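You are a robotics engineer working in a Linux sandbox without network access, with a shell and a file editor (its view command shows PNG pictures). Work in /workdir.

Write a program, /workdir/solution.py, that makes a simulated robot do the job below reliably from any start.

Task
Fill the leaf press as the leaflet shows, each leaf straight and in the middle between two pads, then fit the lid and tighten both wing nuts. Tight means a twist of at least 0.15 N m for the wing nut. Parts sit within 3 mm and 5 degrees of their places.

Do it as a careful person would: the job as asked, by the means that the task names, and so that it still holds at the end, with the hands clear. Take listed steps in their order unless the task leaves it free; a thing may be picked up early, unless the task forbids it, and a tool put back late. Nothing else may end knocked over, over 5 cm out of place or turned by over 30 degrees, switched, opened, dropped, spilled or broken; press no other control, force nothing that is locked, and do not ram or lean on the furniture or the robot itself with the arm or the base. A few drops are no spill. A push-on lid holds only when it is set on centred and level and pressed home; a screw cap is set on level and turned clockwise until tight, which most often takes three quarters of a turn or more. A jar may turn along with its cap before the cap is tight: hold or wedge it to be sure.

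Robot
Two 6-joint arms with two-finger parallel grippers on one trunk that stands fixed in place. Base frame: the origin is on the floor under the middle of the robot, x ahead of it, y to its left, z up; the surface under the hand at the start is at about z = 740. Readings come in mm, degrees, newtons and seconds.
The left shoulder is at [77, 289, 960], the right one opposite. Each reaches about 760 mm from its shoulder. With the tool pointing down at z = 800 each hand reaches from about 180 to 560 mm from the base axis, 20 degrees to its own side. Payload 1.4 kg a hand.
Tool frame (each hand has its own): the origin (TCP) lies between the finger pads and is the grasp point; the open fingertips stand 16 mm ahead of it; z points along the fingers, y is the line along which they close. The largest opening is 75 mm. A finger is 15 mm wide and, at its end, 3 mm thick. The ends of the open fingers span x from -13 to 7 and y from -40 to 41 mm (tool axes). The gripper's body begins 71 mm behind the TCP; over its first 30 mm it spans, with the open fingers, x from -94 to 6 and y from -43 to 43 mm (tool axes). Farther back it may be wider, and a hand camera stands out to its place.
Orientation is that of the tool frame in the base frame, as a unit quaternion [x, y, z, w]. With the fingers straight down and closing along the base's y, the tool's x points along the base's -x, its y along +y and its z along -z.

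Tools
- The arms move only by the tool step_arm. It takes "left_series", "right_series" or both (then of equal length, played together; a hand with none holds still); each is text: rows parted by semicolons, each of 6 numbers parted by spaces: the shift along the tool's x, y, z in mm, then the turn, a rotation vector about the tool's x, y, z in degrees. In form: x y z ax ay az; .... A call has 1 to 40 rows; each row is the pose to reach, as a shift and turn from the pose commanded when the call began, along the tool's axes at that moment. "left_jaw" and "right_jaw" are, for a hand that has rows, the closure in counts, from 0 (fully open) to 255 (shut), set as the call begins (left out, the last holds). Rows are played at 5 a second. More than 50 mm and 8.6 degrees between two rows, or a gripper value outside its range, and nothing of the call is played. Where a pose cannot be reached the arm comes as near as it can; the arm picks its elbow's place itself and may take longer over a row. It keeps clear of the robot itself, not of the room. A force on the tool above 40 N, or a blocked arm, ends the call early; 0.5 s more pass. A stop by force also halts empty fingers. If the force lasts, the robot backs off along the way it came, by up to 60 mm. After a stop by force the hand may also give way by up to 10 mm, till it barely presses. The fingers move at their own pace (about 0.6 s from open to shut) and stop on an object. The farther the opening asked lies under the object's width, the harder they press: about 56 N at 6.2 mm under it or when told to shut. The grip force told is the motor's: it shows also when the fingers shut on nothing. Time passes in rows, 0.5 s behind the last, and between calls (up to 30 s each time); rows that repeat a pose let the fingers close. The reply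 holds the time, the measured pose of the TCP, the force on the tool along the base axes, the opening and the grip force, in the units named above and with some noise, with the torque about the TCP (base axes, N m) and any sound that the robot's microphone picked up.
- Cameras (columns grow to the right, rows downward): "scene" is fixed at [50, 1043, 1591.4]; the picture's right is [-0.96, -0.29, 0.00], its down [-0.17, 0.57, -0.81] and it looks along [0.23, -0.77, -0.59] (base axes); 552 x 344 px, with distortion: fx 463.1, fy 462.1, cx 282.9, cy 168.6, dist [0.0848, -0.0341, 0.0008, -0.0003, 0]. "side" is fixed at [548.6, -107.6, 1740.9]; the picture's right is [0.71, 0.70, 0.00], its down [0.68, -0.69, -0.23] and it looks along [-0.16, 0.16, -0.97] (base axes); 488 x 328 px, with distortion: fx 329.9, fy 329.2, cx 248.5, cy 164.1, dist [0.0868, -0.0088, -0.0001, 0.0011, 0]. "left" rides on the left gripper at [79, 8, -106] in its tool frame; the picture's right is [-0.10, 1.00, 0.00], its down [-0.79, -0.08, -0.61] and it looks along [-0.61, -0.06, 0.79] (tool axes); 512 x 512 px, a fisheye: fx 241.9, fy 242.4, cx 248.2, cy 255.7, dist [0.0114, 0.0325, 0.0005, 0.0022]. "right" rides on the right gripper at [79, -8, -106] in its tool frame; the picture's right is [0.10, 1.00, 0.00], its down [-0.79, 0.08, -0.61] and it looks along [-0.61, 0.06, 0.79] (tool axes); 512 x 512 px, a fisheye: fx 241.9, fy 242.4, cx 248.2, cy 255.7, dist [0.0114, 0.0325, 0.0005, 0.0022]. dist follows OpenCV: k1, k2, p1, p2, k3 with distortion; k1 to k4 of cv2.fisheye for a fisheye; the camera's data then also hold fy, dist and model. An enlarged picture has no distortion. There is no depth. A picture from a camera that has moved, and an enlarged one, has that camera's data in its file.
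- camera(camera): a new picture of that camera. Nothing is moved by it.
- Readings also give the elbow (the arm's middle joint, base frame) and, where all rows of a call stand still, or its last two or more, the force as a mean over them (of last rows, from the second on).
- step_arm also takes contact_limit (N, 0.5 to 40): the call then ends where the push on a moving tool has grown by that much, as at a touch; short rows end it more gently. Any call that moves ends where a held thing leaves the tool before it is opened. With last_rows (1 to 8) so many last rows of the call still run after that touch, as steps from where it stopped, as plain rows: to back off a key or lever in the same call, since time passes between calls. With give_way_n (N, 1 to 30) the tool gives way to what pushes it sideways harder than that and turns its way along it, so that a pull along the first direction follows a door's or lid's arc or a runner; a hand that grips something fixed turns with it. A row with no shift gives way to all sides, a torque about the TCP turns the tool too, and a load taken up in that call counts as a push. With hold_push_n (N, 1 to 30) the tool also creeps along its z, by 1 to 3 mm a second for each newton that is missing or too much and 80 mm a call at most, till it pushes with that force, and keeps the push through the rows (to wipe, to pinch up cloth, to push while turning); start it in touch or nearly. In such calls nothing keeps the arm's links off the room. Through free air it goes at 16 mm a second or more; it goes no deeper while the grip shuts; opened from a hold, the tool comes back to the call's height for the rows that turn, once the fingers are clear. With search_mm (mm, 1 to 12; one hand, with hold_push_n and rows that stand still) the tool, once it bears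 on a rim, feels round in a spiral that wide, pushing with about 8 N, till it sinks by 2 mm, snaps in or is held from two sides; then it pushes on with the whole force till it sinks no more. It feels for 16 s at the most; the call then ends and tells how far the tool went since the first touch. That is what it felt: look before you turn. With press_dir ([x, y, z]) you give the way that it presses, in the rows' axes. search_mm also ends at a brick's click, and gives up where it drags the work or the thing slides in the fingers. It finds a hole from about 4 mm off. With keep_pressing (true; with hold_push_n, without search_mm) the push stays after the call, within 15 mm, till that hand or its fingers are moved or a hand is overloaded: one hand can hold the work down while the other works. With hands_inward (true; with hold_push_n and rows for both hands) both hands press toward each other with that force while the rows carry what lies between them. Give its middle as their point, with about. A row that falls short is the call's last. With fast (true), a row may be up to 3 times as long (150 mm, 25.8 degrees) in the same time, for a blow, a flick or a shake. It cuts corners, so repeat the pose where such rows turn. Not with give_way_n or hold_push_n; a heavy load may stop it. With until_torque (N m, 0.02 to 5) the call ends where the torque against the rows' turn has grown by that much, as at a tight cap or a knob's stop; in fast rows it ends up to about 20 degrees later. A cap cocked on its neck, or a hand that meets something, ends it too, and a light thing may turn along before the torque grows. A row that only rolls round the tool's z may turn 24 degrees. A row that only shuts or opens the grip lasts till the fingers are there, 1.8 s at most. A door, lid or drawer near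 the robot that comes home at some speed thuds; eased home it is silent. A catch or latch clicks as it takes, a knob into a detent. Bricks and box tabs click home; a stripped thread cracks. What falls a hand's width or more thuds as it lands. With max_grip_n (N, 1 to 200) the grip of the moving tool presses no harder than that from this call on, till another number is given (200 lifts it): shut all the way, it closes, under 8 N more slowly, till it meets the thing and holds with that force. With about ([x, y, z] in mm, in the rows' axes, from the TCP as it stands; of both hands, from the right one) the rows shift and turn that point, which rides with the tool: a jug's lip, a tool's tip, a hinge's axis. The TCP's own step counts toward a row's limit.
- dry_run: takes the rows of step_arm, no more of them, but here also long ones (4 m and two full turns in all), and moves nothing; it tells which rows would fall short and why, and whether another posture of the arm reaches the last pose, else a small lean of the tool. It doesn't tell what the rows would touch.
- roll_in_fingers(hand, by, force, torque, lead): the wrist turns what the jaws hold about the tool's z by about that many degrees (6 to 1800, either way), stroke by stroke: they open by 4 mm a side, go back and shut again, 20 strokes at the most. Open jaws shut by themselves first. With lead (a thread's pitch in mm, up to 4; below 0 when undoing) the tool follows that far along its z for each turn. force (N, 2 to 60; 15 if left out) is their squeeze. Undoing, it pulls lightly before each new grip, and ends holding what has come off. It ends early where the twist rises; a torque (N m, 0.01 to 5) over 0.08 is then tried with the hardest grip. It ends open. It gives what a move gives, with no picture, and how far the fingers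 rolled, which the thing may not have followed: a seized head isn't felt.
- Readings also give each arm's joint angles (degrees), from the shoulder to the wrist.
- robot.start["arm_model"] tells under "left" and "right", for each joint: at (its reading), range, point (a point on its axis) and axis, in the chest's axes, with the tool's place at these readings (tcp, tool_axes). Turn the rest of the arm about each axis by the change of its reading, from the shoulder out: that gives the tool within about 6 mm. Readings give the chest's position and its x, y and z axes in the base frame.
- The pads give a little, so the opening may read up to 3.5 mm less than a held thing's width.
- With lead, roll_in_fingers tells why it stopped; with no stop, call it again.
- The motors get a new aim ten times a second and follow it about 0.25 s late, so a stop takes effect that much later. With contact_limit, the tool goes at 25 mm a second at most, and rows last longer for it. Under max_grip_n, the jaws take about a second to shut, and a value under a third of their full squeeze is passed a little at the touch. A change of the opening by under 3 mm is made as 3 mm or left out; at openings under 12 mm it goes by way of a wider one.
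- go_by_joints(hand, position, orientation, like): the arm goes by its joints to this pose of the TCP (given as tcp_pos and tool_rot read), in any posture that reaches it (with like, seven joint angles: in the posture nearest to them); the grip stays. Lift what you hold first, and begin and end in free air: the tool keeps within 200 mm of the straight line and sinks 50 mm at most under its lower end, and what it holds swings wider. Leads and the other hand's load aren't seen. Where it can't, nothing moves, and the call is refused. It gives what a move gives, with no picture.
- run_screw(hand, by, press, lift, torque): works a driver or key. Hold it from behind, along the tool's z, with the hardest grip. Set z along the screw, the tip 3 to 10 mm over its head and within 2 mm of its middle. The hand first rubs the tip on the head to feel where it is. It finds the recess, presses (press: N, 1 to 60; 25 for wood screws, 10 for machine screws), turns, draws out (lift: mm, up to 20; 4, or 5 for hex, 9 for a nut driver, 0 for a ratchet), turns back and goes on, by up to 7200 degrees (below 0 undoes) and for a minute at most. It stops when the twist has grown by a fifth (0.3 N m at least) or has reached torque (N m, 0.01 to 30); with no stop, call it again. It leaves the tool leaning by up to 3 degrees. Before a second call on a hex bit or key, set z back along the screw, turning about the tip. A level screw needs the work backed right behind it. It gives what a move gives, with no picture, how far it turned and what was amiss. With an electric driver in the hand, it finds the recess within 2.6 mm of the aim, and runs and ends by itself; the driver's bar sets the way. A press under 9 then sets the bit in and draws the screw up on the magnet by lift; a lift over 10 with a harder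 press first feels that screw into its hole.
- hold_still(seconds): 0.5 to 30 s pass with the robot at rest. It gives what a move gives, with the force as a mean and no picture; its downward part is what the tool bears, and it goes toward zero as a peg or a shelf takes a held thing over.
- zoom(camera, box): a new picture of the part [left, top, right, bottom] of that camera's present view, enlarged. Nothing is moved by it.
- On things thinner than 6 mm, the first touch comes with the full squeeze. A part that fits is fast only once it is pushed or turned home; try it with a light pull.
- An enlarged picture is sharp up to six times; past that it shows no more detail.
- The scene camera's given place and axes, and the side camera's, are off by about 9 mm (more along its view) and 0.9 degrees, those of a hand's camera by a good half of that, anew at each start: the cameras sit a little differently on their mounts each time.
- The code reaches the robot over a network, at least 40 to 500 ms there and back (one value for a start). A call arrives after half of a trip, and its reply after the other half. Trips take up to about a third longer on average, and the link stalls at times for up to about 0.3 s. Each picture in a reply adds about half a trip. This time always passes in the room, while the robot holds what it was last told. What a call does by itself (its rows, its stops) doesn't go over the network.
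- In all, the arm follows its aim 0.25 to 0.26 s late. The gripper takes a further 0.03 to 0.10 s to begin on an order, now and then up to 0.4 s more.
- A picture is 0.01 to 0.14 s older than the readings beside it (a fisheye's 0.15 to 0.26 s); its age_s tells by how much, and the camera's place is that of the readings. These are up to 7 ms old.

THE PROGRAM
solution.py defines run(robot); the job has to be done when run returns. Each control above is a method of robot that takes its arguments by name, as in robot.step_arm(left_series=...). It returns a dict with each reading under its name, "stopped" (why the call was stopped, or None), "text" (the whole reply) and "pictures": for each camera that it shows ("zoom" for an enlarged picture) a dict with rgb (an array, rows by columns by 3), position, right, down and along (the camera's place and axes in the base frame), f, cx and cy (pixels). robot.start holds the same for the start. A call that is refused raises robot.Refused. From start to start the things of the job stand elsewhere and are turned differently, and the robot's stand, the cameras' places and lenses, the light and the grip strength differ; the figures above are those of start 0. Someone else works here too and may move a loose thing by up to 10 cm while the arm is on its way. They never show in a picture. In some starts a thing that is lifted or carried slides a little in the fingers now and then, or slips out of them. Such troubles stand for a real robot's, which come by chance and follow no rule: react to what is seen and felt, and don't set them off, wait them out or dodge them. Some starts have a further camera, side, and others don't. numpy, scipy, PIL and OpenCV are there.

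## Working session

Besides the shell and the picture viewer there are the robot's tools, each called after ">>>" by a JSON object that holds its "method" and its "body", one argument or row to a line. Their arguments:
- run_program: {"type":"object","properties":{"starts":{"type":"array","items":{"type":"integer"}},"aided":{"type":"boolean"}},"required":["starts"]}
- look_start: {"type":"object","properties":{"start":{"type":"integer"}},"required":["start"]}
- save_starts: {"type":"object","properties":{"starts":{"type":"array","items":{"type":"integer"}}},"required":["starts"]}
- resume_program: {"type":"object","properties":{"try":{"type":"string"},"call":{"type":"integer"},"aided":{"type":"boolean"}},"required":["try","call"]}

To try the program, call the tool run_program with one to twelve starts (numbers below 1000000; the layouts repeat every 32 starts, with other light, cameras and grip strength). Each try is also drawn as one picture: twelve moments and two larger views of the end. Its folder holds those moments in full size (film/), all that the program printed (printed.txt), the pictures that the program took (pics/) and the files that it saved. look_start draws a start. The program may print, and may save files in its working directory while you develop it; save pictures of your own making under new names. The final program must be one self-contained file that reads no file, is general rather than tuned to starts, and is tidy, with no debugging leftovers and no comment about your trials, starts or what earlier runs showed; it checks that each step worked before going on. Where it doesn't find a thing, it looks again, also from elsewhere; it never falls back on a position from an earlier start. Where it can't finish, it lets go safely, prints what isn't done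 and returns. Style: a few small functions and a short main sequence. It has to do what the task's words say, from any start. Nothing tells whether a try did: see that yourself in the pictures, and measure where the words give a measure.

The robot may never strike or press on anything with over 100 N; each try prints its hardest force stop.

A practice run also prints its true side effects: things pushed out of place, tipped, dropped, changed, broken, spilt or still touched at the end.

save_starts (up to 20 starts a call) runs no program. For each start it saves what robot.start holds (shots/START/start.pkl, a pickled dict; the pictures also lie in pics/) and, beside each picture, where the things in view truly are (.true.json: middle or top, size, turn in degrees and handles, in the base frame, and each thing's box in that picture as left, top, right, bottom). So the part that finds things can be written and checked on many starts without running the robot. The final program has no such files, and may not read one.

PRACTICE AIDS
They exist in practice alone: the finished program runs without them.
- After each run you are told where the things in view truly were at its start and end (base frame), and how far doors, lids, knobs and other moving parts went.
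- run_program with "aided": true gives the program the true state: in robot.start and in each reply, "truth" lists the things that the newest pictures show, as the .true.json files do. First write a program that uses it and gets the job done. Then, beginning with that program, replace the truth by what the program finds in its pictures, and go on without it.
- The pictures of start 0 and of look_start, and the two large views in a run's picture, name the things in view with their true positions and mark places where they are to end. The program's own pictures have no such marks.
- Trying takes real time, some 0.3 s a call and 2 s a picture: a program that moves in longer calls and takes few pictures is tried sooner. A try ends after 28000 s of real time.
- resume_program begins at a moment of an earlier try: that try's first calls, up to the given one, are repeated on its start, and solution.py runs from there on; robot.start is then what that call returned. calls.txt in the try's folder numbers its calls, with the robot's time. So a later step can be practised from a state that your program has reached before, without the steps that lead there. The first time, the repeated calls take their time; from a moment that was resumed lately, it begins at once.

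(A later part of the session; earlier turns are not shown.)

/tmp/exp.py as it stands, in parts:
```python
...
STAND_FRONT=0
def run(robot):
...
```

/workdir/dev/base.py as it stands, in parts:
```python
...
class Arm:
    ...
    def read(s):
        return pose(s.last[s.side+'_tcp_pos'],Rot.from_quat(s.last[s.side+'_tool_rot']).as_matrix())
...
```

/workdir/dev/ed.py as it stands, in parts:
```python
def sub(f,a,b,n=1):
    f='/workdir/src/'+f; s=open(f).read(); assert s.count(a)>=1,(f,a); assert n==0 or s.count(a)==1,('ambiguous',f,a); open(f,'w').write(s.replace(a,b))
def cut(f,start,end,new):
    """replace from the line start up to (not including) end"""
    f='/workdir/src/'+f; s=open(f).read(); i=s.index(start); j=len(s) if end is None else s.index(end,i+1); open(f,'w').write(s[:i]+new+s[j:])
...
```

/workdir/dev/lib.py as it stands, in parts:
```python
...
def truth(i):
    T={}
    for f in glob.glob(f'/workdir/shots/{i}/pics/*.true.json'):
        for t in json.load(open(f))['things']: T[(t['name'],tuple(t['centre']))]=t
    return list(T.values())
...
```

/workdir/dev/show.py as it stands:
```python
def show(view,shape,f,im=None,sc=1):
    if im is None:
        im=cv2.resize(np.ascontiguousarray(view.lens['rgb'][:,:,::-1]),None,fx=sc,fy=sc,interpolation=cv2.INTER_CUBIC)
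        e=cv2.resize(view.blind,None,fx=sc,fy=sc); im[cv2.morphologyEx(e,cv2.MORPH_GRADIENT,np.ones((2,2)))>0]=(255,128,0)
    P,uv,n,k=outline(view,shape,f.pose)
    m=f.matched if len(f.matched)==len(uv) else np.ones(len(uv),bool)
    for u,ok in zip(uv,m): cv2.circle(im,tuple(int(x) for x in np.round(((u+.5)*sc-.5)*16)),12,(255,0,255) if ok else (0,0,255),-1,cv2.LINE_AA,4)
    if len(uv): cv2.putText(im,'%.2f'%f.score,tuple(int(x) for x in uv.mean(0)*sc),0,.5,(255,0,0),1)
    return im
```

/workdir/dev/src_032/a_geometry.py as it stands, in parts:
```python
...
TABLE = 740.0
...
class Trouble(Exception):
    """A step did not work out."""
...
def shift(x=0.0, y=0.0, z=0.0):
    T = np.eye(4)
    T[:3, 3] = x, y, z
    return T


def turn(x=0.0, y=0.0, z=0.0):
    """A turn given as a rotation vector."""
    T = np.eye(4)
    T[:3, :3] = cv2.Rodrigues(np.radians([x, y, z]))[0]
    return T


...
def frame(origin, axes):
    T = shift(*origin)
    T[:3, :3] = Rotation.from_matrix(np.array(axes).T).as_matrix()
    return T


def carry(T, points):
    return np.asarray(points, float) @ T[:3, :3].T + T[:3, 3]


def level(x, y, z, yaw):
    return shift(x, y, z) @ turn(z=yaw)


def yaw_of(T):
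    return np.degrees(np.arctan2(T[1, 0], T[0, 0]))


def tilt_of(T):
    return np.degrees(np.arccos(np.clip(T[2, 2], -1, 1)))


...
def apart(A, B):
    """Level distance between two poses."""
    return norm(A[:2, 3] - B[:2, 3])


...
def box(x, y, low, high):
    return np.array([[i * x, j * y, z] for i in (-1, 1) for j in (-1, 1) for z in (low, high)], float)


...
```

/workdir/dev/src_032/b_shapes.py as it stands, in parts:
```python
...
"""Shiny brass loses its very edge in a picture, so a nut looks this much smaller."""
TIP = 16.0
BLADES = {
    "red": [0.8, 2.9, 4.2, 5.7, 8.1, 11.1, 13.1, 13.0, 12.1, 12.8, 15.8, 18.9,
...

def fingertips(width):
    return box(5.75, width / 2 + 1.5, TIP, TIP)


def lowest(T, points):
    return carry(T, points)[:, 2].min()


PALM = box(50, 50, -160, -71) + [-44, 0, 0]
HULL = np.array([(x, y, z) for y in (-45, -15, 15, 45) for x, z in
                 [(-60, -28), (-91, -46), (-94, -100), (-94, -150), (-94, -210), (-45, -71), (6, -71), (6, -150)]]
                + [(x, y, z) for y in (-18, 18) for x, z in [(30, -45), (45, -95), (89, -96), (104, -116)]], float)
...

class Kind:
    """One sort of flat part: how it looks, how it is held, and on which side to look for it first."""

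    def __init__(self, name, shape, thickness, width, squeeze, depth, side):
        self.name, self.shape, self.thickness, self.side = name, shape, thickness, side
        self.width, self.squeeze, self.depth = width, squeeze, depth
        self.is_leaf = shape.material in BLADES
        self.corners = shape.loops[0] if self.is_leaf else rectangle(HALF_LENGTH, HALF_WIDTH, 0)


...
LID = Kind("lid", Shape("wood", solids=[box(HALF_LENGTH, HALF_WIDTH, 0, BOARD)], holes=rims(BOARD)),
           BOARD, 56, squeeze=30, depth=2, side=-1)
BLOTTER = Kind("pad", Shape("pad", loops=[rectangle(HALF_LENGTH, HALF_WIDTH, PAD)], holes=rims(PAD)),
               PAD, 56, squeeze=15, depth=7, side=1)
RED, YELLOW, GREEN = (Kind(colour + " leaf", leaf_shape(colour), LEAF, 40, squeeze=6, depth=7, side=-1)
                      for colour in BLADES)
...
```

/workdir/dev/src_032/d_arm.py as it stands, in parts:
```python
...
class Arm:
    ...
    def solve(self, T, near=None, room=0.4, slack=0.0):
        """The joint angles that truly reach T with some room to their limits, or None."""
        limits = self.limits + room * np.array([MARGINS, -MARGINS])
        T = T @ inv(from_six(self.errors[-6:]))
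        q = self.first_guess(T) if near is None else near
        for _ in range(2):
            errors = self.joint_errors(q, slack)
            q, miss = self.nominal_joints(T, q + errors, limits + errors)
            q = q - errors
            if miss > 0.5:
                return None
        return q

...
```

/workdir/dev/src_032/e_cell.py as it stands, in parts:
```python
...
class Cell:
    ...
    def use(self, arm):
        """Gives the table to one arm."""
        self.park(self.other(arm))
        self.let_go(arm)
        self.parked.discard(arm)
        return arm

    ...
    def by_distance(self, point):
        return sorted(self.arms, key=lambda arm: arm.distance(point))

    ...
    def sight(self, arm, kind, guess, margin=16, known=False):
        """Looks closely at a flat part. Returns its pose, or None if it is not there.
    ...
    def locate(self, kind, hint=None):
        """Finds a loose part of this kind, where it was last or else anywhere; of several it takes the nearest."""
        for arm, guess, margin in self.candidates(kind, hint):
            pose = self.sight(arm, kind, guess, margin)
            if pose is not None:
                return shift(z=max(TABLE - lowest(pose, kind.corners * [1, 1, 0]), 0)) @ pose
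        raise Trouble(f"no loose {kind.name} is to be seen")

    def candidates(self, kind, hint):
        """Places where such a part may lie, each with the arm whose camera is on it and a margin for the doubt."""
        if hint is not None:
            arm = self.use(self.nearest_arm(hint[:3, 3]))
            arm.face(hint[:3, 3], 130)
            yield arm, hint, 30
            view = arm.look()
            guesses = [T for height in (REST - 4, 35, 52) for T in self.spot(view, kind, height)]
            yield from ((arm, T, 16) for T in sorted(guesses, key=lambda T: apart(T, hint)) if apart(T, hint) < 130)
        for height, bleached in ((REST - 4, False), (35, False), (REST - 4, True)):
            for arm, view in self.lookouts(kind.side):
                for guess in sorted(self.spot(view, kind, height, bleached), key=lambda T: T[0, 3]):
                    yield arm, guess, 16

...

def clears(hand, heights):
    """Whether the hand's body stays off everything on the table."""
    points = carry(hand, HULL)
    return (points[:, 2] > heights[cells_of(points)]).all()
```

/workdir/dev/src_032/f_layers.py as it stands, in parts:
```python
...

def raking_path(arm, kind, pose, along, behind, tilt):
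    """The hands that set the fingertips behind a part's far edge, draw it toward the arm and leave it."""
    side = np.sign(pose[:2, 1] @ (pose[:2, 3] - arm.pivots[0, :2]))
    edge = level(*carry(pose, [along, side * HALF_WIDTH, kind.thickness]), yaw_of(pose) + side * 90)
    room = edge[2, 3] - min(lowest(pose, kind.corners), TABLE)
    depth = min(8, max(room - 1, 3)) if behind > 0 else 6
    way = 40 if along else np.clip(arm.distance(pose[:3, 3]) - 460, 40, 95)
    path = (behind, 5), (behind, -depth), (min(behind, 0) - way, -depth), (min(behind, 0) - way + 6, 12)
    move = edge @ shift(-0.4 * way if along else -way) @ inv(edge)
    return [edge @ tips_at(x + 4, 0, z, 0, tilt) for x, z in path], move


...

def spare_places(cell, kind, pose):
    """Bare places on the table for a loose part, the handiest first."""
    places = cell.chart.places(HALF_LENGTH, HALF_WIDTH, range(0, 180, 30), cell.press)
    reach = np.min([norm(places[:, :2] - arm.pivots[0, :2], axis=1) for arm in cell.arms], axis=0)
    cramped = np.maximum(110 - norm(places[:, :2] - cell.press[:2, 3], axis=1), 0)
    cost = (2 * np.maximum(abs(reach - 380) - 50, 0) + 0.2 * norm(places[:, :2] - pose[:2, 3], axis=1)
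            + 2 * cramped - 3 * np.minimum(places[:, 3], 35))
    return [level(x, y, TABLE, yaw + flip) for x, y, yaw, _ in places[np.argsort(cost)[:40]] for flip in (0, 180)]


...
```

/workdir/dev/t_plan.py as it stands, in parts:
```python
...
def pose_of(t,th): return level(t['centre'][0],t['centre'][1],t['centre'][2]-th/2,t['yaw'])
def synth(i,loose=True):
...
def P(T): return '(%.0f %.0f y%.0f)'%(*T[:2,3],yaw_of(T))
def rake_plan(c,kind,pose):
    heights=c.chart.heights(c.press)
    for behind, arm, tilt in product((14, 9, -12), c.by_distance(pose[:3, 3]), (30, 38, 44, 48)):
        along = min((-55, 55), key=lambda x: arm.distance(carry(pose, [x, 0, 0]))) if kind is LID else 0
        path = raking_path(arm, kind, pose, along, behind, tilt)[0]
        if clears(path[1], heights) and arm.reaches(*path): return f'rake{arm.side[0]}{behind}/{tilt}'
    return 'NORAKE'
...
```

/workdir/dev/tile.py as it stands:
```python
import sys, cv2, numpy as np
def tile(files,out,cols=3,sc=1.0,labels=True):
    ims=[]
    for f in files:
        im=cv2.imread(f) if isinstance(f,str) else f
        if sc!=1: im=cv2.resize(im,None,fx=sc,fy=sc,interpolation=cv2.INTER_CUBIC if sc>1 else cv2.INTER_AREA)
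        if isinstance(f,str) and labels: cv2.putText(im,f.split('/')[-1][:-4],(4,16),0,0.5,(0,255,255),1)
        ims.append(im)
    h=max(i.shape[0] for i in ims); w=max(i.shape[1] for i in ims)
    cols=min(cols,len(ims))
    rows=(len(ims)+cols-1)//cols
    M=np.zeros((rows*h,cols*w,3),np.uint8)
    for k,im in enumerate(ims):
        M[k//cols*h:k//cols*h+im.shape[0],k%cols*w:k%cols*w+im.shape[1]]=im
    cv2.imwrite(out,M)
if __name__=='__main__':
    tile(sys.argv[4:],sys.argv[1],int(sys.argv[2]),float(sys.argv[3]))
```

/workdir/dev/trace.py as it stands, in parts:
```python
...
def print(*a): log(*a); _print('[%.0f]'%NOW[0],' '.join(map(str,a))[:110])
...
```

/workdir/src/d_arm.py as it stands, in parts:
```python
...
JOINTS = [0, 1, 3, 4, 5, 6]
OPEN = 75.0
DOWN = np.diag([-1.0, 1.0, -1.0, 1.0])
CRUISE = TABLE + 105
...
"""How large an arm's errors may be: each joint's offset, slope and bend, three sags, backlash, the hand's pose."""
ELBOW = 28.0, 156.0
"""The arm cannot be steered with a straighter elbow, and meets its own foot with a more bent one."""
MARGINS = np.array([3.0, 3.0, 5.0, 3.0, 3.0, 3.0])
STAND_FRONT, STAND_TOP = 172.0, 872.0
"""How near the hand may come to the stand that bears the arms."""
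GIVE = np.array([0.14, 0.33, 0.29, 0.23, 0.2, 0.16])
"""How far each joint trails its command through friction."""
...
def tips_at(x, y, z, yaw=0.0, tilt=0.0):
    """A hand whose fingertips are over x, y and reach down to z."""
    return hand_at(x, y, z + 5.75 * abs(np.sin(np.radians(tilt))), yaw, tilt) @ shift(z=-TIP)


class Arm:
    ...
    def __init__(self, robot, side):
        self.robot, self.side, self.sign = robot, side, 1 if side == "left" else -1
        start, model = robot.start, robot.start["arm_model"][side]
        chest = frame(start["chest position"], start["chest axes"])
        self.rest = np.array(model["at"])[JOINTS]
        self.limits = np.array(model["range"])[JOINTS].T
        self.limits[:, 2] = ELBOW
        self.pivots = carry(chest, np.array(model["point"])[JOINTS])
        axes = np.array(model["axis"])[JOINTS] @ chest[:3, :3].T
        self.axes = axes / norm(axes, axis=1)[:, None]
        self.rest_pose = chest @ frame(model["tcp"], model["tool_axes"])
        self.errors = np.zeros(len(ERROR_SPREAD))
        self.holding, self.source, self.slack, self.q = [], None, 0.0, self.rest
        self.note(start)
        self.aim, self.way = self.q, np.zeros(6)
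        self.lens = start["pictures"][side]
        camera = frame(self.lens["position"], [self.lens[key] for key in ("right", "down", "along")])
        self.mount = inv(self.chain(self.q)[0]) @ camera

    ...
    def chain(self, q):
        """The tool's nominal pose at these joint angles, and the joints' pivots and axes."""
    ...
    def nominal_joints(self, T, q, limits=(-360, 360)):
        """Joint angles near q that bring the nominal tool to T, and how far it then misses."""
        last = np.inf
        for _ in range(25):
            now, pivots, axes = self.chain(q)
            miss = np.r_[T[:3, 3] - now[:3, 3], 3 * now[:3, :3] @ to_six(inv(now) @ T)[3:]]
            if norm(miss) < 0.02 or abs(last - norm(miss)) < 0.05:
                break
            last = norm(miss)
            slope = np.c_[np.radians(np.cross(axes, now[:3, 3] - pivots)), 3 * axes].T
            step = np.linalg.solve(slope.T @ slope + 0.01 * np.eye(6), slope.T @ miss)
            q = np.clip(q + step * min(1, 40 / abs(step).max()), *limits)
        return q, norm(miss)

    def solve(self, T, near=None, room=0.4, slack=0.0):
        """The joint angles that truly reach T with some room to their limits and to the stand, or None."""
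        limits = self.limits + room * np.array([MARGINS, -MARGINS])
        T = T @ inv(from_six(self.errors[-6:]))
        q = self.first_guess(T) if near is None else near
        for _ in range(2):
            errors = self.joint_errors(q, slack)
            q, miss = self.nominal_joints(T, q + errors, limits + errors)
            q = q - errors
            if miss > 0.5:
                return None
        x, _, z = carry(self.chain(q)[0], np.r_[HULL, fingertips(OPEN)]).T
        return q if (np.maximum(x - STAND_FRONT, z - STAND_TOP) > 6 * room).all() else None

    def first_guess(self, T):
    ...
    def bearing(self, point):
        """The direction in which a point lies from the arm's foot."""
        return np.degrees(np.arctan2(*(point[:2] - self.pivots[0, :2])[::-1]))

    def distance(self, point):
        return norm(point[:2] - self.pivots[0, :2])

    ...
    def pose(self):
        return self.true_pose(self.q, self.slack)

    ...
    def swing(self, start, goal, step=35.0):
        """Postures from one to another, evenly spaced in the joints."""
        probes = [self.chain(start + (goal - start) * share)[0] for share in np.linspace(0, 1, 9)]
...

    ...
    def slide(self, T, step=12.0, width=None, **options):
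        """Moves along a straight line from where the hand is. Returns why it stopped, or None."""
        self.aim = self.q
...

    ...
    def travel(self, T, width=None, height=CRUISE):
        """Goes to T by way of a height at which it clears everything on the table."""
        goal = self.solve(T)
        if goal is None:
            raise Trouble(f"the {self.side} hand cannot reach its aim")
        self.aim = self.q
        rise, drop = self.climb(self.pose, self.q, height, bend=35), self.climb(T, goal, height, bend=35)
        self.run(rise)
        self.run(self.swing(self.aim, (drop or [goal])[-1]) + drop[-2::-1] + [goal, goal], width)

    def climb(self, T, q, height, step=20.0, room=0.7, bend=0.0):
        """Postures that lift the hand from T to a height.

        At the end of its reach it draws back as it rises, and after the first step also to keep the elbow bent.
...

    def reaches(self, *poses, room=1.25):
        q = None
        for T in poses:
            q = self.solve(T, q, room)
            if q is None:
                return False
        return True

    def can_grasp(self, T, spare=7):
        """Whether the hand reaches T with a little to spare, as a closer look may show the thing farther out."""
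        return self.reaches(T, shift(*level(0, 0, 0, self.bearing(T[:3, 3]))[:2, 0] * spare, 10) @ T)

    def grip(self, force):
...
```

```bash
cd /workdir && sed -n 305,326p src/d_arm.py; cat dev/t_plan.py dev/offline.py dev/mkexp.py dev/resume.py
```

```text
    def let_fall(self, width, height):
        """Lets go and rises in one move, since the fingers' motion shakes the arm and would let it sink."""
        self.holding, self.source = [], None
        self.rise(height, width)

    # ------------------------------------------------------------ the hand's camera

    def blockers(self):
        """What hides the table from a camera: the hand and what it holds."""
        pieces = [finger_solid(self.width, -1), finger_solid(self.width, 1), PALM, *self.holding]
        return [carry(self.pose, piece) for piece in pieces]

    def face(self, point, distance, yaw=0.0, tilt=0.0):
        """Points the open hand at a place from a distance, as nearly turned and tilted as asked as it can."""
        tilts = sorted(np.r_[tilt, np.arange(-24, 50, 8)], key=lambda other: abs(other - tilt - 1))
        for farther, share, tilt in product((0, 40), (1, 0.5, 0), tilts):
            T = hand_at(*point, self.bearing(point) + yaw * share, tilt) @ shift(z=-distance - farther)
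            if self.reaches(T):
                return self.travel(T, OPEN)
        raise Trouble(f"the {self.side} hand cannot get near enough to look")

exec(open('/workdir/dev/offline.py').read())
import time,re
def parts(i):
    out={}
    for t in truth(i): out.setdefault(t['name'],[]).append(t)
    return out
def pose_of(t,th): return level(t['centre'][0],t['centre'][1],t['centre'][2]-th/2,t['yaw'])
def synth(i,loose=True):
    p=parts(i); c=Cell(Fake(i)); b=p['press base'][0]; c.press=level(*b['centre'][:2],742,b['yaw'])
    bare=np.ones(AREA.shape[:2],bool); xs=[];ys=[]
    for n,hl,hw,keep in (('blotting pad',80,28,loose),('press lid',80,28,loose),('red oak leaf',50,20,loose),('yellow beech leaf',50,20,loose),('green salal leaf',50,20,loose),('pad rest',31,160,1),('leaf rest',31,160,1),('wing nut',22,14,1),('press base',80,28,0)):
        for t in p.get(n,[]):
            m=covered(pose_of(t,0),hl+2,hw+2); xs+= [AREA[m][:,0].min(),AREA[m][:,0].max()]; ys.append(AREA[m][:,1].max())
            if keep: bare&=~m
    bare&=(AREA[...,0]>min(xs)-30)&(AREA[...,1]<max(ys)+30)&(AREA[...,1]>-300)&~((AREA[...,0]>max(xs)+25)&(abs(AREA[...,1]-100)<300))
    c.chart.bare=bare
    return c,p
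def P(T): return '(%.0f %.0f y%.0f)'%(*T[:2,3],yaw_of(T))
def rake_plan(c,kind,pose):
    heights=c.chart.heights(c.press)
    for behind, arm, tilt in product((14, 9, -12), c.by_distance(pose[:3, 3]), (30, 38, 44, 48)):
        along = min((-55, 55), key=lambda x: arm.distance(carry(pose, [x, 0, 0]))) if kind is LID else 0
        path = raking_path(arm, kind, pose, along, behind, tilt)[0]
        if clears(path[1], heights) and arm.reaches(*path): return f'rake{arm.side[0]}{behind}/{tilt}'
    return 'NORAKE'
def desc(pl):
    g=pl[1]; tip=carry(g,[0,0,16]); return f'{pl[0].side[0]}{tip[0]:.0f}/{np.degrees(np.arccos(-g[2,2])):.0f}'
if __name__=='__main__':
  for i in map(int,sys.argv[1:]):
    t0=time.time(); c,p=synth(i); s=f'{i} {P(c.press)} '
    if not suits(c,c.press):
        pl=plan_move(c,BASE,c.press,[T@turn(z=f) for T in press_places(c) for f in (0,180)])
        if pl: c.press=pl[2]; s+=f'->{P(c.press)}{desc(pl)} '
        else: s+='NOMOVE '
    s+='reach%d '%max(a.distance(c.press[:3,3]) for a in c.arms)
    for n,k in (('blotting pad',BLOTTER),('red oak leaf',RED),('yellow beech leaf',YELLOW),('green salal leaf',GREEN),('press lid',LID)):
        for t in sorted(p.get(n,[]),key=lambda t:t['centre'][0]):
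            T=pose_of(t,k.thickness); pl=plan_move(c,k,T,places_in_press(c,k),True)
            if pl: s+=k.name[0]+pl[0].side[0].upper()+' '; continue
            s+=k.name[0]+':%d:'%c.nearest_arm(T[:3,3]).distance(T[:3,3])
            pl=None if k.is_leaf else plan_move(c,k,T,spare_places(c,k,T))
            s+=(desc(pl) if pl else '-')+','+rake_plan(c,k,T)+' '
    print(s,'%.0fs'%(time.time()-t0),flush=True)
"""offline.py : load(RUN, CALL) -> a thawed cell without a robot"""
exec(open('/workdir/dev/lib.py').read())
def load(run,call):
    st=pickle.load(open(glob.glob(f'/workdir/runs/{run}*')[0]+f'/state_{call}.pkl','rb'))
    K=[BASE,LID,BLOTTER,RED,YELLOW,GREEN]
    cell=Cell.__new__(Cell); arms=[]
    for d in st['arms']:
        a=Arm.__new__(Arm); vars(a).update(d); arms.append(a)
    cell.arms=cell.left,cell.right=tuple(arms); cell.chart=Chart()
    cell.chart.bare=np.unpackbits(st['bare'])[:cell.chart.bare.size].reshape(cell.chart.bare.shape)>0; cell.chart.steepness=st['steep']/100
    cell.layers=[K[i] for i in st['layers']]; vars(cell).update(st['rest']); cell.parked=set(); cell.steadying=None
    return cell
def P(T): return 'None' if T is None else '(%.1f %.1f %.1f y%.1f t%.1f)'%(*T[:3,3],yaw_of(T),tilt_of(T))
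import pickle,base64,zlib,subprocess,sys,glob
states={}
for spec in sys.argv[2:]:
    run,call=spec.split('@')
    st=pickle.load(open(glob.glob(f'/workdir/runs/{run}*')[0]+f'/state_{call}.pkl','rb'))
    states[int(run.split('start')[1])]=[{k:a[k] for k in('errors','mount','rest_pose')} for a in st['arms']]+[st['rest']['press'],st['bare']]
b=base64.b64encode(zlib.compress(pickle.dumps(states))).decode()
open('/tmp/tail.py','w').write(open(sys.argv[1]).read()+f'''
import base64,zlib
def run(robot):
    S=pickle.loads(zlib.decompress(base64.b64decode("{b}")))
    cell=Cell(robot)
    k=min(S,key=lambda k:norm(S[k][0]['rest_pose']-cell.left.rest_pose))
    for a,d in zip(cell.arms,S[k]): a.errors,a.mount=d['errors'],d['mount']
    cell.press=S[k][2]; cell.chart.bare=np.unpackbits(S[k][3])[:cell.chart.bare.size].reshape(cell.chart.bare.shape)>0
    go(cell,k)
''')
subprocess.run(['/workdir/dev/mk.sh','dev/trace.py','src/z_main.py','/tmp/tail.py'])
"""resume.py RUN CALL BODYFILE : builds solution.py that thaws the saved state and runs go(cell) from BODYFILE"""
import sys,glob,base64,zlib,subprocess
d=glob.glob('/workdir/runs/%s*'%sys.argv[1])[0]
b=base64.b64encode(zlib.compress(open(f'{d}/state_{sys.argv[2]}.pkl','rb').read())).decode()
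open('/tmp/tail.py','w').write(open(sys.argv[3]).read()+f'''
import base64,zlib
def run(robot):
    st=pickle.loads(zlib.decompress(base64.b64decode("{b}")))
    R=count_calls(robot)
    import copy
    cell=thaw(R,st); NOW[0]=st['now'][0]
    go(cell)
''')
subprocess.run(['/workdir/dev/mk.sh','dev/trace.py','src/z_main.py','/tmp/tail.py'])
```

```bash
cd /workdir && cat dev/lib.py; python3 - <<'E'
exec(open('/workdir/dev/offline.py').read())
for i in (9,19,21):
    print(i)
    for t in truth(i): print('  ',t['name'],t['centre'],t['yaw'],t.get('size'))
E
```

```text
import glob,pickle,sys,os,json
for f in sorted(glob.glob('/workdir/src/[a-y]_*.py')): exec(compile(open(f).read(),f,'exec'))
sys.path.insert(0,'/workdir/dev')
from tile import tile
class Fake:
    def __init__(s,i): s.start=pickle.load(open(f'/workdir/shots/{i}/start.pkl','rb'))
def truth(i):
    T={}
    for f in glob.glob(f'/workdir/shots/{i}/pics/*.true.json'):
        for t in json.load(open(f))['things']: T[(t['name'],tuple(t['centre']))]=t
    return list(T.values())
exec(open('/workdir/dev/show.py').read())
9
   press base [373.0, 223.0, 769.0] 144.0 [160.0, 56.0, 58.0]
   blotting pad [219.0, 402.0, 754.0] -86.0 [160.0, 56.0, 5.0]
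   red oak leaf [305.0, -34.0, 753.0] -89.0 [100.0, 39.0, 2.0]
   blotting pad [304.0, 407.0, 754.0] -86.0 [160.0, 56.0, 5.0]
   yellow beech leaf [390.0, -32.0, 753.0] -89.0 [100.0, 40.0, 2.0]
   blotting pad [389.0, 413.0, 754.0] -86.0 [160.0, 56.0, 5.0]
   green salal leaf [220.0, -36.0, 753.0] -89.0 [100.0, 40.0, 2.0]
   blotting pad [474.0, 418.0, 754.0] -86.0 [160.0, 56.0, 5.0]
   press lid [468.0, 16.0, 756.0] -102.0 [160.0, 56.0, 12.0]
   wing nut [521.0, 236.0, 750.0] -108.0 [39.0, 15.0, 20.0]
   wing nut [523.0, 139.0, 750.0] -71.0 [39.0, 15.0, 20.0]
   leaf rest [348.0, -33.0, 746.0] -89.0 [62.0, 320.0, 12.0]
   pad rest [347.0, 410.0, 746.0] -86.0 [62.0, 320.0, 12.0]
   leaf press leaflet [693.0, 196.0, 873.0] -94.0 [420.0, 193.0, 265.0]
19
   press base [342.0, 132.0, 769.0] 97.0 [160.0, 56.0, 58.0]
   blotting pad [228.0, 391.0, 754.0] -86.0 [160.0, 56.0, 5.0]
   red oak leaf [308.0, -47.0, 753.0] -92.0 [100.0, 39.0, 2.0]
   blotting pad [313.0, 397.0, 754.0] -86.0 [160.0, 56.0, 5.0]
   yellow beech leaf [393.0, -50.0, 753.0] -92.0 [100.0, 40.0, 2.0]
   blotting pad [397.0, 404.0, 754.0] -86.0 [160.0, 56.0, 5.0]
   green salal leaf [223.0, -43.0, 753.0] -92.0 [100.0, 40.0, 2.0]
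   blotting pad [482.0, 410.0, 754.0] -86.0 [160.0, 56.0, 5.0]
   press lid [463.0, -88.0, 757.0] 77.0 [160.0, 56.0, 12.0]
   wing nut [478.0, 209.0, 750.0] -83.0 [39.0, 15.0, 20.0]
   wing nut [450.0, 87.0, 750.0] -94.0 [39.0, 15.0, 20.0]
   leaf rest [351.0, -48.0, 746.0] -92.0 [62.0, 320.0, 12.0]
   pad rest [355.0, 400.0, 746.0] -86.0 [62.0, 320.0, 12.0]
   leaf press leaflet [687.0, 198.0, 873.0] -79.0 [420.0, 193.0, 265.0]Traceback (most recent call last):
  File "<stdin>", line 4, in <module>
KeyError: 'yaw'
```

```bash
cd /workdir && cat > /tmp/e1.py <<'E'
exec(open('/workdir/dev/ed.py').read())
sub(D,'''ELBOW = 28.0, 156.0
"""The arm cannot be steered with a straighter elbow, and meets its own foot with a more bent one."""
''','''LEAST_BEND = 28.0
"""The arm cannot be steered with a straighter elbow."""
''')
sub(D,'''STAND_FRONT, STAND_TOP = 172.0, 872.0
"""How near the hand may come to the stand that bears the arms."""
''','''BEAM_FRONT, BEAM_BOTTOM, BEAM_TOP, FOOT_RADIUS = 165.0, 784.0, 864.0, 76.0
"""The beam that bears the arms, and each arm's foot on it."""
''')
sub(D,"self.limits[:, 2] = ELBOW","self.limits[0, 2] = LEAST_BEND")
sub(D,"with some room to their limits and to the stand, or None","with some room to their limits, or None")
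sub(D,'''        x, _, z = carry(self.chain(q)[0], np.r_[HULL, fingertips(OPEN)]).T
        return q if (np.maximum(x - STAND_FRONT, z - STAND_TOP) > 6 * room).all() else None
''','''        return q

    def gap_to_robot(self, q, width):
        """How far the hand is from the beam and from the arm's foot."""
        points = carry(self.chain(q)[0], np.r_[HULL, finger_backs(width)])
        x, _, z = points.T
        beam = np.max([x - BEAM_FRONT, BEAM_BOTTOM - z, z - BEAM_TOP], axis=0)
        return min(beam.min(), norm(points[:, :2] - self.pivots[0, :2], axis=1).min() - FOOT_RADIUS)
''')
sub(D,'''    def reaches(self, *poses, room=1.25):
        q = None
        for T in poses:
            q = self.solve(T, q, room)
            if q is None:
                return False
''','''    def reaches(self, *poses, room=1.25, width=OPEN):
        q = None
        for T in poses:
            q = self.solve(T, q, room)
            if q is None or self.gap_to_robot(q, width) < 6 * room:
                return False
''')
sub(D,'''        """Whether the hand reaches T with a little to spare, as a closer look may show the thing farther out."""
        return self.reaches(T, shift(*level(0, 0, 0, self.bearing(T[:3, 3]))[:2, 0] * spare, 10) @ T)
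''','''        """Whether the hand reaches T with a little to spare, as a closer look may show the thing farther out or in."""
        outward = turn(z=self.bearing(T[:3, 3]))[:2, 0]
        return self.reaches(T, shift(*outward * spare, 10) @ T, shift(-spare / 2) @ T)
''')
sub(D,'''        self.run(self.swing(self.aim, (drop or [goal])[-1]) + drop[-2::-1] + [goal, goal], width)
''','''        self.run(self.swing(self.aim, (drop or [goal])[-1]) + drop[-2::-1] + [goal, goal], width)
        if norm(self.pose[:3, 3] - T[:3, 3]) > 9:
            self.aim = self.q
            self.run(self.swing(self.q, goal, step=12) + [goal])
''')
sub(B,'''def fingertips(width):''','''def finger_backs(width):
    """Points up the outside of both fingers."""
    return np.array([(x, sign * (width / 2 + 3 + 22 * share), TIP - 96 * share) for sign in (-1, 1)
                     for share in np.linspace(0, 1, 7) for x in (6, -6 - 44 * share)])


def fingertips(width):''')
sub(E,"of several it takes the nearest","of several it takes the handiest")
sub(E,"key=lambda T: T[0, 3]):","key=lambda T: abs(T[0, 3] - 380)):")
cut(F,"def raking_path(","def spare_places(",'''def raking_path(kind, pose, pull, hand, along, behind):
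    """The hands that set the fingertips behind a part's long edge, draw it along and leave it, and where it then is."""
    side, way = -np.sign(pose[:2, 1] @ pull), norm(pull)
    edge = level(*carry(pose, [along, side * kind.width / 2, kind.thickness]), yaw_of(pose) + side * 90)
    room = edge[2, 3] - min(lowest(pose, kind.corners), TABLE)
    depth = min(8, max(room - 1, 3)) if behind > 0 else 6
    path = (behind, 5), (behind, -depth), (min(behind, 0) - way, -depth), (min(behind, 0) - way + 6, 12)
    hands = [edge @ shift(x + 4, 0, z) @ hand for x, z in path]
    return hands, edge @ shift(-0.4 * way if along else -way) @ inv(edge) @ pose


def raking_ways(cell, kind, pose):
    """Arm, opening and path details that bring a part out from the beam, or else nearer, the lid by its nearer end."""
    for behind, arm in product((14, 9, -12), cell.by_distance(pose[:3, 3])):
        if pose[0, 3] < BEAM_FRONT + 115:
            for lean, yaw in product((25, 35), (90, -90)):
                yield arm, 0, (np.array([45, 0]), turn(y=-lean) @ tips_at(0, 0, 0, yaw), 0, behind)
            continue
        along = min((-55, 55), key=lambda x: arm.distance(carry(pose, [x, 0, 0]))) if kind is LID else 0
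        way = 40 if along else np.clip(arm.distance(pose[:3, 3]) - 460, 40, 95)
        pull = -way * turn(z=arm.bearing(pose[:3, 3]))[:2, 0]
        for tilt in (30, 38, 44, 48):
            yield arm, 20 if along else OPEN, (pull, tips_at(0, 0, 0, 0, tilt), along, behind)


def rake(cell, kind, pose):
    """Draws a part into reach with the fingertips. Returns about where it then is."""
    heights = cell.chart.heights(cell.press)
    for arm, width, details in raking_ways(cell, kind, pose):
        path = raking_path(kind, pose, *details)[0]
        if clears(path[1], heights) and arm.reaches(*path, path[0] @ shift(z=-45), width=width):
            cell.use(arm).travel(path[0] @ shift(z=-45), width)
            seen = cell.sight(arm, kind, pose, known=True)
            if seen is None or apart(seen, pose) > 20:
                return seen
            path, then = raking_path(kind, seen, *details)
            if arm.reaches(*path, room=0.6, width=width):
                for hand in path:
                    arm.slide(hand, step=6)
                return then
    raise Trouble(f"the {kind.name} lies out of reach")


''')
E
python3 /tmp/e1.py && cat dev/ed.py && python3 - <<'E'
s=open('/workdir/dev/t_plan.py').read()
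a=s.index('def rake_plan'); b=s.index('def desc')
s=s[:a]+'''def rake_plan(c,kind,pose):
    heights=c.chart.heights(c.press)
    for arm,width,det in raking_ways(c,kind,pose):
        path=raking_path(kind,pose,*det)[0]
        if clears(path[1], heights) and arm.reaches(*path,path[0]@shift(z=-45),width=width): return f'rake{arm.side[0]}{det[3]}/{tilt_of(det[1]@DOWN):.0f}w{width:.0f}'
    return 'NORAKE'
'''+s[b:]
open('/workdir/dev/t_plan.py','w').write(s)
E
(python3 dev/t_plan.py $(seq 0 15) > /tmp/p0.txt 2>&1 &) ; python3 dev/t_plan.py $(seq 16 31) > /tmp/p1.txt 2>&1; sleep 5; cat /tmp/p0.txt /tmp/p1.txt
```

```text
def sub(f,a,b,n=1):
    f='/workdir/src/'+f; s=open(f).read(); assert s.count(a)>=1,(f,a); assert n==0 or s.count(a)==1,('ambiguous',f,a); open(f,'w').write(s.replace(a,b))
def cut(f,start,end,new):
    """replace from the line start up to (not including) end"""
    f='/workdir/src/'+f; s=open(f).read(); i=s.index(start); j=len(s) if end is None else s.index(end,i+1); open(f,'w').write(s[:i]+new+s[j:])
A,B,C,D,E,F,G,Z='a_geometry.py','b_shapes.py','c_vision.py','d_arm.py','e_cell.py','f_layers.py','g_nuts.py','z_main.py'
0 (344 53 y-7) ->(290 90 y80)r0/0 reach452 pL pL pL p:566:-,rakel14/30w75 rR yR gR lR  7s
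1 (381 120 y149) ->(300 110 y80)l0/0 reach474 pL pL pL pL rR yR gR lR  5s
2 (387 -18 y107) reach456 pL pL pL p:560:-,rakel14/30w75 rR yR gR lR  5s
3 (447 158 y-157) ->(320 -110 y90)l0/10 reach485 pL pL pL p:548:-,rakel14/30w75 rL yR gL l:562:l0/38,raker14/30w20  9s
4 (470 -49 y-144) ->(390 -10 y90)l0/45 reach453 pL pL pL p:577:-,rakel14/38w75 rR yR gR l:577:-,raker14/38w20  9s
5 (437 189 y-1) ->(340 90 y90)l45/0 reach480 pL pL pL p:540:l0/45,rakel14/30w75 rR y:537:-,raker14/30w75 gR l:594:-,raker14/38w20  10s
6 (400 161 y-55) ->(330 100 y90)l0/20 reach482 pL pL pL p:527:-,rakel14/30w75 rR yR gR l:600:r0/45,raker14/38w20  9s
7 (363 153 y63) ->(340 60 y90)l0/0 reach456 pL pL pL p:553:-,rakel14/30w75 rR yR gR l:584:-,raker14/38w20  10s
8 (447 99 y-32) ->(390 0 y-90)l0/0 reach445 pL pL p:518:l-45/10,rakel14/30w75 p:603:-,rakel14/38w75 rR yR gR l:636:-,raker14/48w20  13s
9 (373 223 y144) ->(280 130 y70)l0/0 reach482 p:188:-,rakel-12/25w0 pL pL pL rR yR g:308:-,rakel9/35w0 lL  6s
10 (306 40 y106) reach419 pL pL pL pL rR yR gR l:522:r-62/20,raker14/30w20  5s
11 (368 188 y175) ->(290 70 y90)l0/0 reach435 pL pL pL pL rR yR gR lR  5s
12 (378 108 y-46) ->(310 90 y90)r0/0 reach463 pL pL pL pL rR yR gR lR  5s
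13 (389 152 y-31) ->(340 160 y90)l0/0 reach538 pL pL pL p:597:-,rakel14/38w75 rR yR gR l:574:l0/38,rakel14/30w20  9s
14 (414 61 y145) ->(330 90 y90)r0/0 reach474 pL pL pL p:536:-,rakel14/30w75 rR yR gR lR  7s
15 (390 187 y-4) ->(300 120 y70)l0/0 reach483 pL pL pL pL rR yR gR lR  5s
16 (486 24 y86) ->(350 30 y100)l0/10 reach439 pL pL pL p:554:-,rakel14/30w75 rR yR gR l:545:-,raker14/30w20  10s
17 (491 176 y9) ->(380 40 y90)r-10/45 reach466 pL pL p:523:-,rakel14/30w75 p:608:-,rakel14/44w75 rR y:526:-,raker14/30w75 gR l:616:l0/45,raker14/44w20  12s
18 (402 14 y-179) ->(350 50 y60)l0/0 reach454 pL pL pL pL rR yR gR lR  3s
19 (342 132 y97) ->(280 130 y70)l0/0 reach482 p:190:-,rakel-12/25w0 pL pL pL rR yR g:304:-,rakel9/35w0 lR  6s
20 (344 140 y-168) ->(300 120 y80)l0/0 reach483 pL pL pL pL rR yR gR lR  4s
21 (310 99 y20) ->(290 70 y80)r0/0 reach435 p:164:-,rakel-12/25w0 pL pL pL rR yR g:238:-,raker14/25w0 lR  6s
22 (475 155 y22) ->(340 90 y90)r0/38 reach480 pL pL pL p:541:-,rakel14/30w75 rR yR gR l:559:r0/38,raker14/30w20  10s
23 (389 118 y5) ->(300 80 y90)r0/20 reach449 pL pL pL pL rR yR gR lR  5s
24 (452 165 y-163) ->(310 110 y90)l0/0 reach480 pL pL pL p:577:-,rakel14/38w75 rR yR gR l:600:l0/45,raker14/38w20  10s
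25 (393 52 y-67) reach484 pL pL p:523:-,rakel14/30w75 p:608:-,rakel14/44w75 rR yR gR l:586:-,raker14/38w20  10s
26 (395 164 y-141) ->(330 90 y90)l0/0 reach474 pL pL pL pL rR yR gR l:589:r0/45,raker14/30w20  7s
27 (352 237 y157) ->(290 130 y80)l0/0 reach487 pL pL pL p:534:-,rakel14/30w75 rR yR gR lR  7s
28 (357 120 y61) ->(320 100 y90)l0/0 reach476 pL pL pL pL rR yR gR l:577:-,raker14/30w20  7s
29 (404 21 y-107) reach470 pL pL pL p:579:-,rakel14/38w75 rR yR gR l:643:-,raker14/44w20  7s
30 (388 34 y-109) reach468 pL pL pL p:534:-,rakel14/30w75 rR yR gR l:534:-,raker14/30w20  7s
31 (381 172 y131) ->(310 120 y80)l0/0 reach488 pL pL pL pL rR yR gR l:591:r0/45,raker14/30w20  7s
```

```bash
cd /workdir && cat > /tmp/t.py <<'E'
exec(open('/workdir/dev/t_plan.py').read().split("if __name__")[0])
for i in (9,19,21):
    c,p=synth(i)
    for n,k in (('blotting pad',BLOTTER),('green salal leaf',GREEN)):
        t=sorted(p[n],key=lambda t:t['centre'][0])[0]; T=pose_of(t,k.thickness); print(i,n,P(T))
        for arm,width,det in raking_ways(c,k,T):
            if det[3]!=14 or arm.distance(T[:3,3])>500: continue
            path=raking_path(k,T,*det)[0]; s=''
            for H in [path[0]@shift(z=-45)]+path:
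                q=arm.solve(H,room=1.25)
                s+=' None' if q is None else ' %.0f'%arm.gap_to_robot(q,0)
            q=arm.solve(path[1],room=0)
            print('  ',arm.side,'%.0f %.0f'%(tilt_of(det[1]@DOWN),yaw_of(det[1]@DOWN)),s,None if q is None else q.round(),carry(path[1],[0,0,16]).round(),clears(path[1],c.chart.heights(c.press)))
E
python3 /tmp/t.py
```

```text
9 blotting pad (219 402 y-86)
   left 25 90  9 -10 -10 49 43 [ -17.   22.  145.   38.   96. -102.] [173. 399. 748.] True
   left 25 -90  1 -18 -18 41 35 [-38.  26. 137.  39. 104.  58.] [173. 399. 748.] True
   left 35 90  26 1 1 60 54 [ -16.   32.  136.   47.   97. -100.] [173. 399. 748.] False
   left 35 -90  18 -8 -8 51 45 [-35.  35. 128.  48. 107.  64.] [173. 399. 748.] False
9 green salal leaf (220 -36 y-89)
   right 25 90  None None None None None None [182. -37. 746.] True
   right 25 -90  13 -6 -6 53 47 [ 57.  43. 103.  48.  69. -36.] [182. -37. 746.] True
   right 35 90  None None None None None None [182. -37. 746.] False
   right 35 -90  30 4 4 63 57 [ 54.  50.  95.  58.  63. -43.] [182. -37. 746.] False
   left 25 90  15 -4 -4 55 49 [ 62.  53.  83.  56.  68. -29.] [182. -37. 746.] True
   left 25 -90  None None None None None None [182. -37. 746.] True
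   left 35 90  32 6 6 65 59 [ 59.  60.  74.  65.  60. -35.] [182. -37. 746.] False
   left 35 -90  None None None None None None [182. -37. 746.] False
19 blotting pad (228 391 y-86)
   left 25 90  18 -1 -1 58 52 [-14.  22. 143.  39.  94. -99.] [182. 388. 748.] True
   left 25 -90  10 -9 -9 50 44 [-35.  26. 137.  39. 103.  61.] [182. 388. 748.] True
   left 35 90  35 10 10 69 63 [-13.  32. 134.  48.  95. -97.] [182. 388. 748.] False
   left 35 -90  27 1 1 60 54 [-32.  35. 128.  49. 106.  67.] [182. 388. 748.] False
19 green salal leaf (223 -43 y-92)
   right 25 90  None None None None None None [185. -42. 746.] True
   right 25 -90  19 -0 -0 59 53 [ 56.  42. 105.  47.  69. -35.] [185. -42. 746.] True
   right 35 90  None None None None None None [185. -42. 746.] False
   right 35 -90  36 10 10 69 63 [ 52.  49.  97.  56.  62. -41.] [185. -42. 746.] False
   left 25 90  15 -4 -4 55 49 [ 63.  55.  79.  59.  68. -32.] [185. -42. 746.] True
   left 25 -90  None None None None None None [185. -42. 746.] True
   left 35 90  32 6 6 65 59 [ 60.  62.  69.  69.  61. -38.] [185. -42. 746.] False
   left 35 -90  None None None None None None [185. -42. 746.] False
21 blotting pad (222 331 y-82)
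   left 25 90  17 -2 -2 56 50 [  2.  21. 146.  38.  86. -81.] [176. 325. 748.] True
   left 25 -90  -0 -19 -19 40 34 [-23.  22. 145.  38.  96.  76.] [176. 325. 748.] True
   left 35 90  34 8 8 67 61 [  1.  31. 136.  47.  85. -82.] [176. 325. 748.] False
   left 35 -90  17 -8 -8 50 44 [-21.  32. 136.  47.  97.  79.] [176. 325. 748.] False
21 green salal leaf (228 -131 y-83)
   right 25 90  29 11 11 69 63 [ 32.  28. 134.  41.  80. 112.] [ 190. -136.  746.] True
   right 25 -90  15 -4 -4 54 49 [ 47.  34. 122.  44.  74. -53.] [ 190. -136.  746.] True
   right 35 90  47 21 21 80 74 [ 29.  37. 124.  52.  78. 108.] [ 190. -136.  746.] False
   right 35 -90  32 6 6 65 59 [ 44.  42. 113.  54.  70. -58.] [ 190. -136.  746.] False
   left 25 90  None 11 11 None None [ 66.  76.  36.  75.  66. -19.] [ 190. -136.  746.] True
   left 25 -90  None None None None None None [ 190. -136.  746.] True
   left 35 90  None None None None None None [ 190. -136.  746.] False
   left 35 -90  None None None None None None [ 190. -136.  746.] False
```

```bash
cd /workdir && cat > /tmp/e1.py <<'E'
exec(open('/workdir/dev/ed.py').read())
cut(B,'PALM = box(','class Kind:','''def hull(width):
    """Points on the gripper's body, wrist, camera and the camera's line of sight, in the tool frame."""
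    pieces = ((min(width / 2 + 14, 45), [(-60, -28), (-91, -46), (-45, -71), (6, -71)]),
              (45, [(-94, -100), (-94, -150), (-94, -210), (6, -150)]),
              (18, [(30, -45), (45, -95), (89, -96), (104, -116)]))
    return np.array([(x, y, z) for half, side in pieces for y in np.linspace(-half, half, 4) for x, z in side])


''')
sub(B,"TIP = 16.0\n","TIP, OPEN = 16.0, 75.0\nPALM = box(50, 50, -160, -71) + [-44, 0, 0]\n")
sub(D,"OPEN = 75.0\n","")
sub(D,"np.r_[HULL, finger_backs(width)]","np.r_[hull(width), finger_backs(width)]")
sub(E,"def clears(hand, heights):","def clears(hand, heights, width=OPEN):")
sub(E,"carry(hand, HULL)","carry(hand, hull(width))")
sub(F,"if clears(path[1], heights) and arm.reaches(*path, path[0]","if clears(path[1], heights, width) and arm.reaches(*path, path[0]")
E
python3 /tmp/e1.py; sed -i 's/clears(path\[1\], heights)/clears(path[1], heights,width)/' dev/t_plan.py; sed -i 's/c.chart.heights(c.press)))/c.chart.heights(c.press),0))/' /tmp/t.py; python3 /tmp/t.py | grep -v "None None"; grep -n HULL src/*.py dev/*.py
```

```text
9 blotting pad (219 402 y-86)
   left 25 90  24 8 12 64 58 [ -17.   22.  145.   38.   96. -102.] [173. 399. 748.] True
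   left 25 -90  24 8 10 64 58 [-38.  26. 137.  39. 104.  58.] [173. 399. 748.] True
   left 35 90  31 11 18 64 58 [ -16.   32.  136.   47.   97. -100.] [173. 399. 748.] True
   left 35 -90  31 11 17 64 58 [-35.  35. 128.  48. 107.  64.] [173. 399. 748.] True
9 green salal leaf (220 -36 y-89)
   right 25 -90  33 17 21 73 67 [ 57.  43. 103.  48.  69. -36.] [182. -37. 746.] True
   right 35 -90  40 20 21 73 67 [ 54.  50.  95.  58.  63. -43.] [182. -37. 746.] True
   left 25 90  33 18 21 73 67 [ 62.  53.  83.  56.  68. -29.] [182. -37. 746.] True
   left 35 90  40 21 21 73 67 [ 59.  60.  74.  65.  60. -35.] [182. -37. 746.] True
19 blotting pad (228 391 y-86)
   left 25 90  33 17 18 73 67 [-14.  22. 143.  39.  94. -99.] [182. 388. 748.] True
   left 25 -90  33 17 18 73 67 [-35.  26. 137.  39. 103.  61.] [182. 388. 748.] True
   left 35 90  40 20 20 73 67 [-13.  32. 134.  48.  95. -97.] [182. 388. 748.] True
   left 35 -90  40 20 20 73 67 [-32.  35. 128.  49. 106.  67.] [182. 388. 748.] True
19 green salal leaf (223 -43 y-92)
   right 25 -90  36 21 21 76 70 [ 56.  42. 105.  47.  69. -35.] [185. -42. 746.] True
   right 35 -90  43 23 24 76 70 [ 52.  49.  97.  56.  62. -41.] [185. -42. 746.] True
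   left 25 90  36 20 21 76 70 [ 63.  55.  79.  59.  68. -32.] [185. -42. 746.] True
   left 35 90  43 23 23 76 70 [ 60.  62.  69.  69.  61. -38.] [185. -42. 746.] True
21 blotting pad (222 331 y-82)
   left 25 90  27 11 15 66 60 [  2.  21. 146.  38.  86. -81.] [176. 325. 748.] True
   left 25 -90  27 9 8 65 59 [-23.  22. 145.  38.  96.  76.] [176. 325. 748.] True
   left 35 90  34 14 19 67 61 [  1.  31. 136.  47.  85. -82.] [176. 325. 748.] True
   left 35 -90  34 13 17 67 61 [-21.  32. 136.  47.  97.  79.] [176. 325. 748.] True
21 green salal leaf (228 -131 y-83)
   right 25 90  41 24 25 80 74 [ 32.  28. 134.  41.  80. 112.] [ 190. -136.  746.] True
   right 25 -90  41 22 22 80 74 [ 47.  34. 122.  44.  74. -53.] [ 190. -136.  746.] True
   right 35 90  48 23 28 81 75 [ 29.  37. 124.  52.  78. 108.] [ 190. -136.  746.] True
   right 35 -90  48 23 27 81 75 [ 44.  42. 113.  54.  70. -58.] [ 190. -136.  746.] True
dev/t_path.py:14:        T=arm.true_pose(q); pts=np.r_[HULL,fingertips(75)]; w=carry(T,pts); i=w[:,2].argmin()
```

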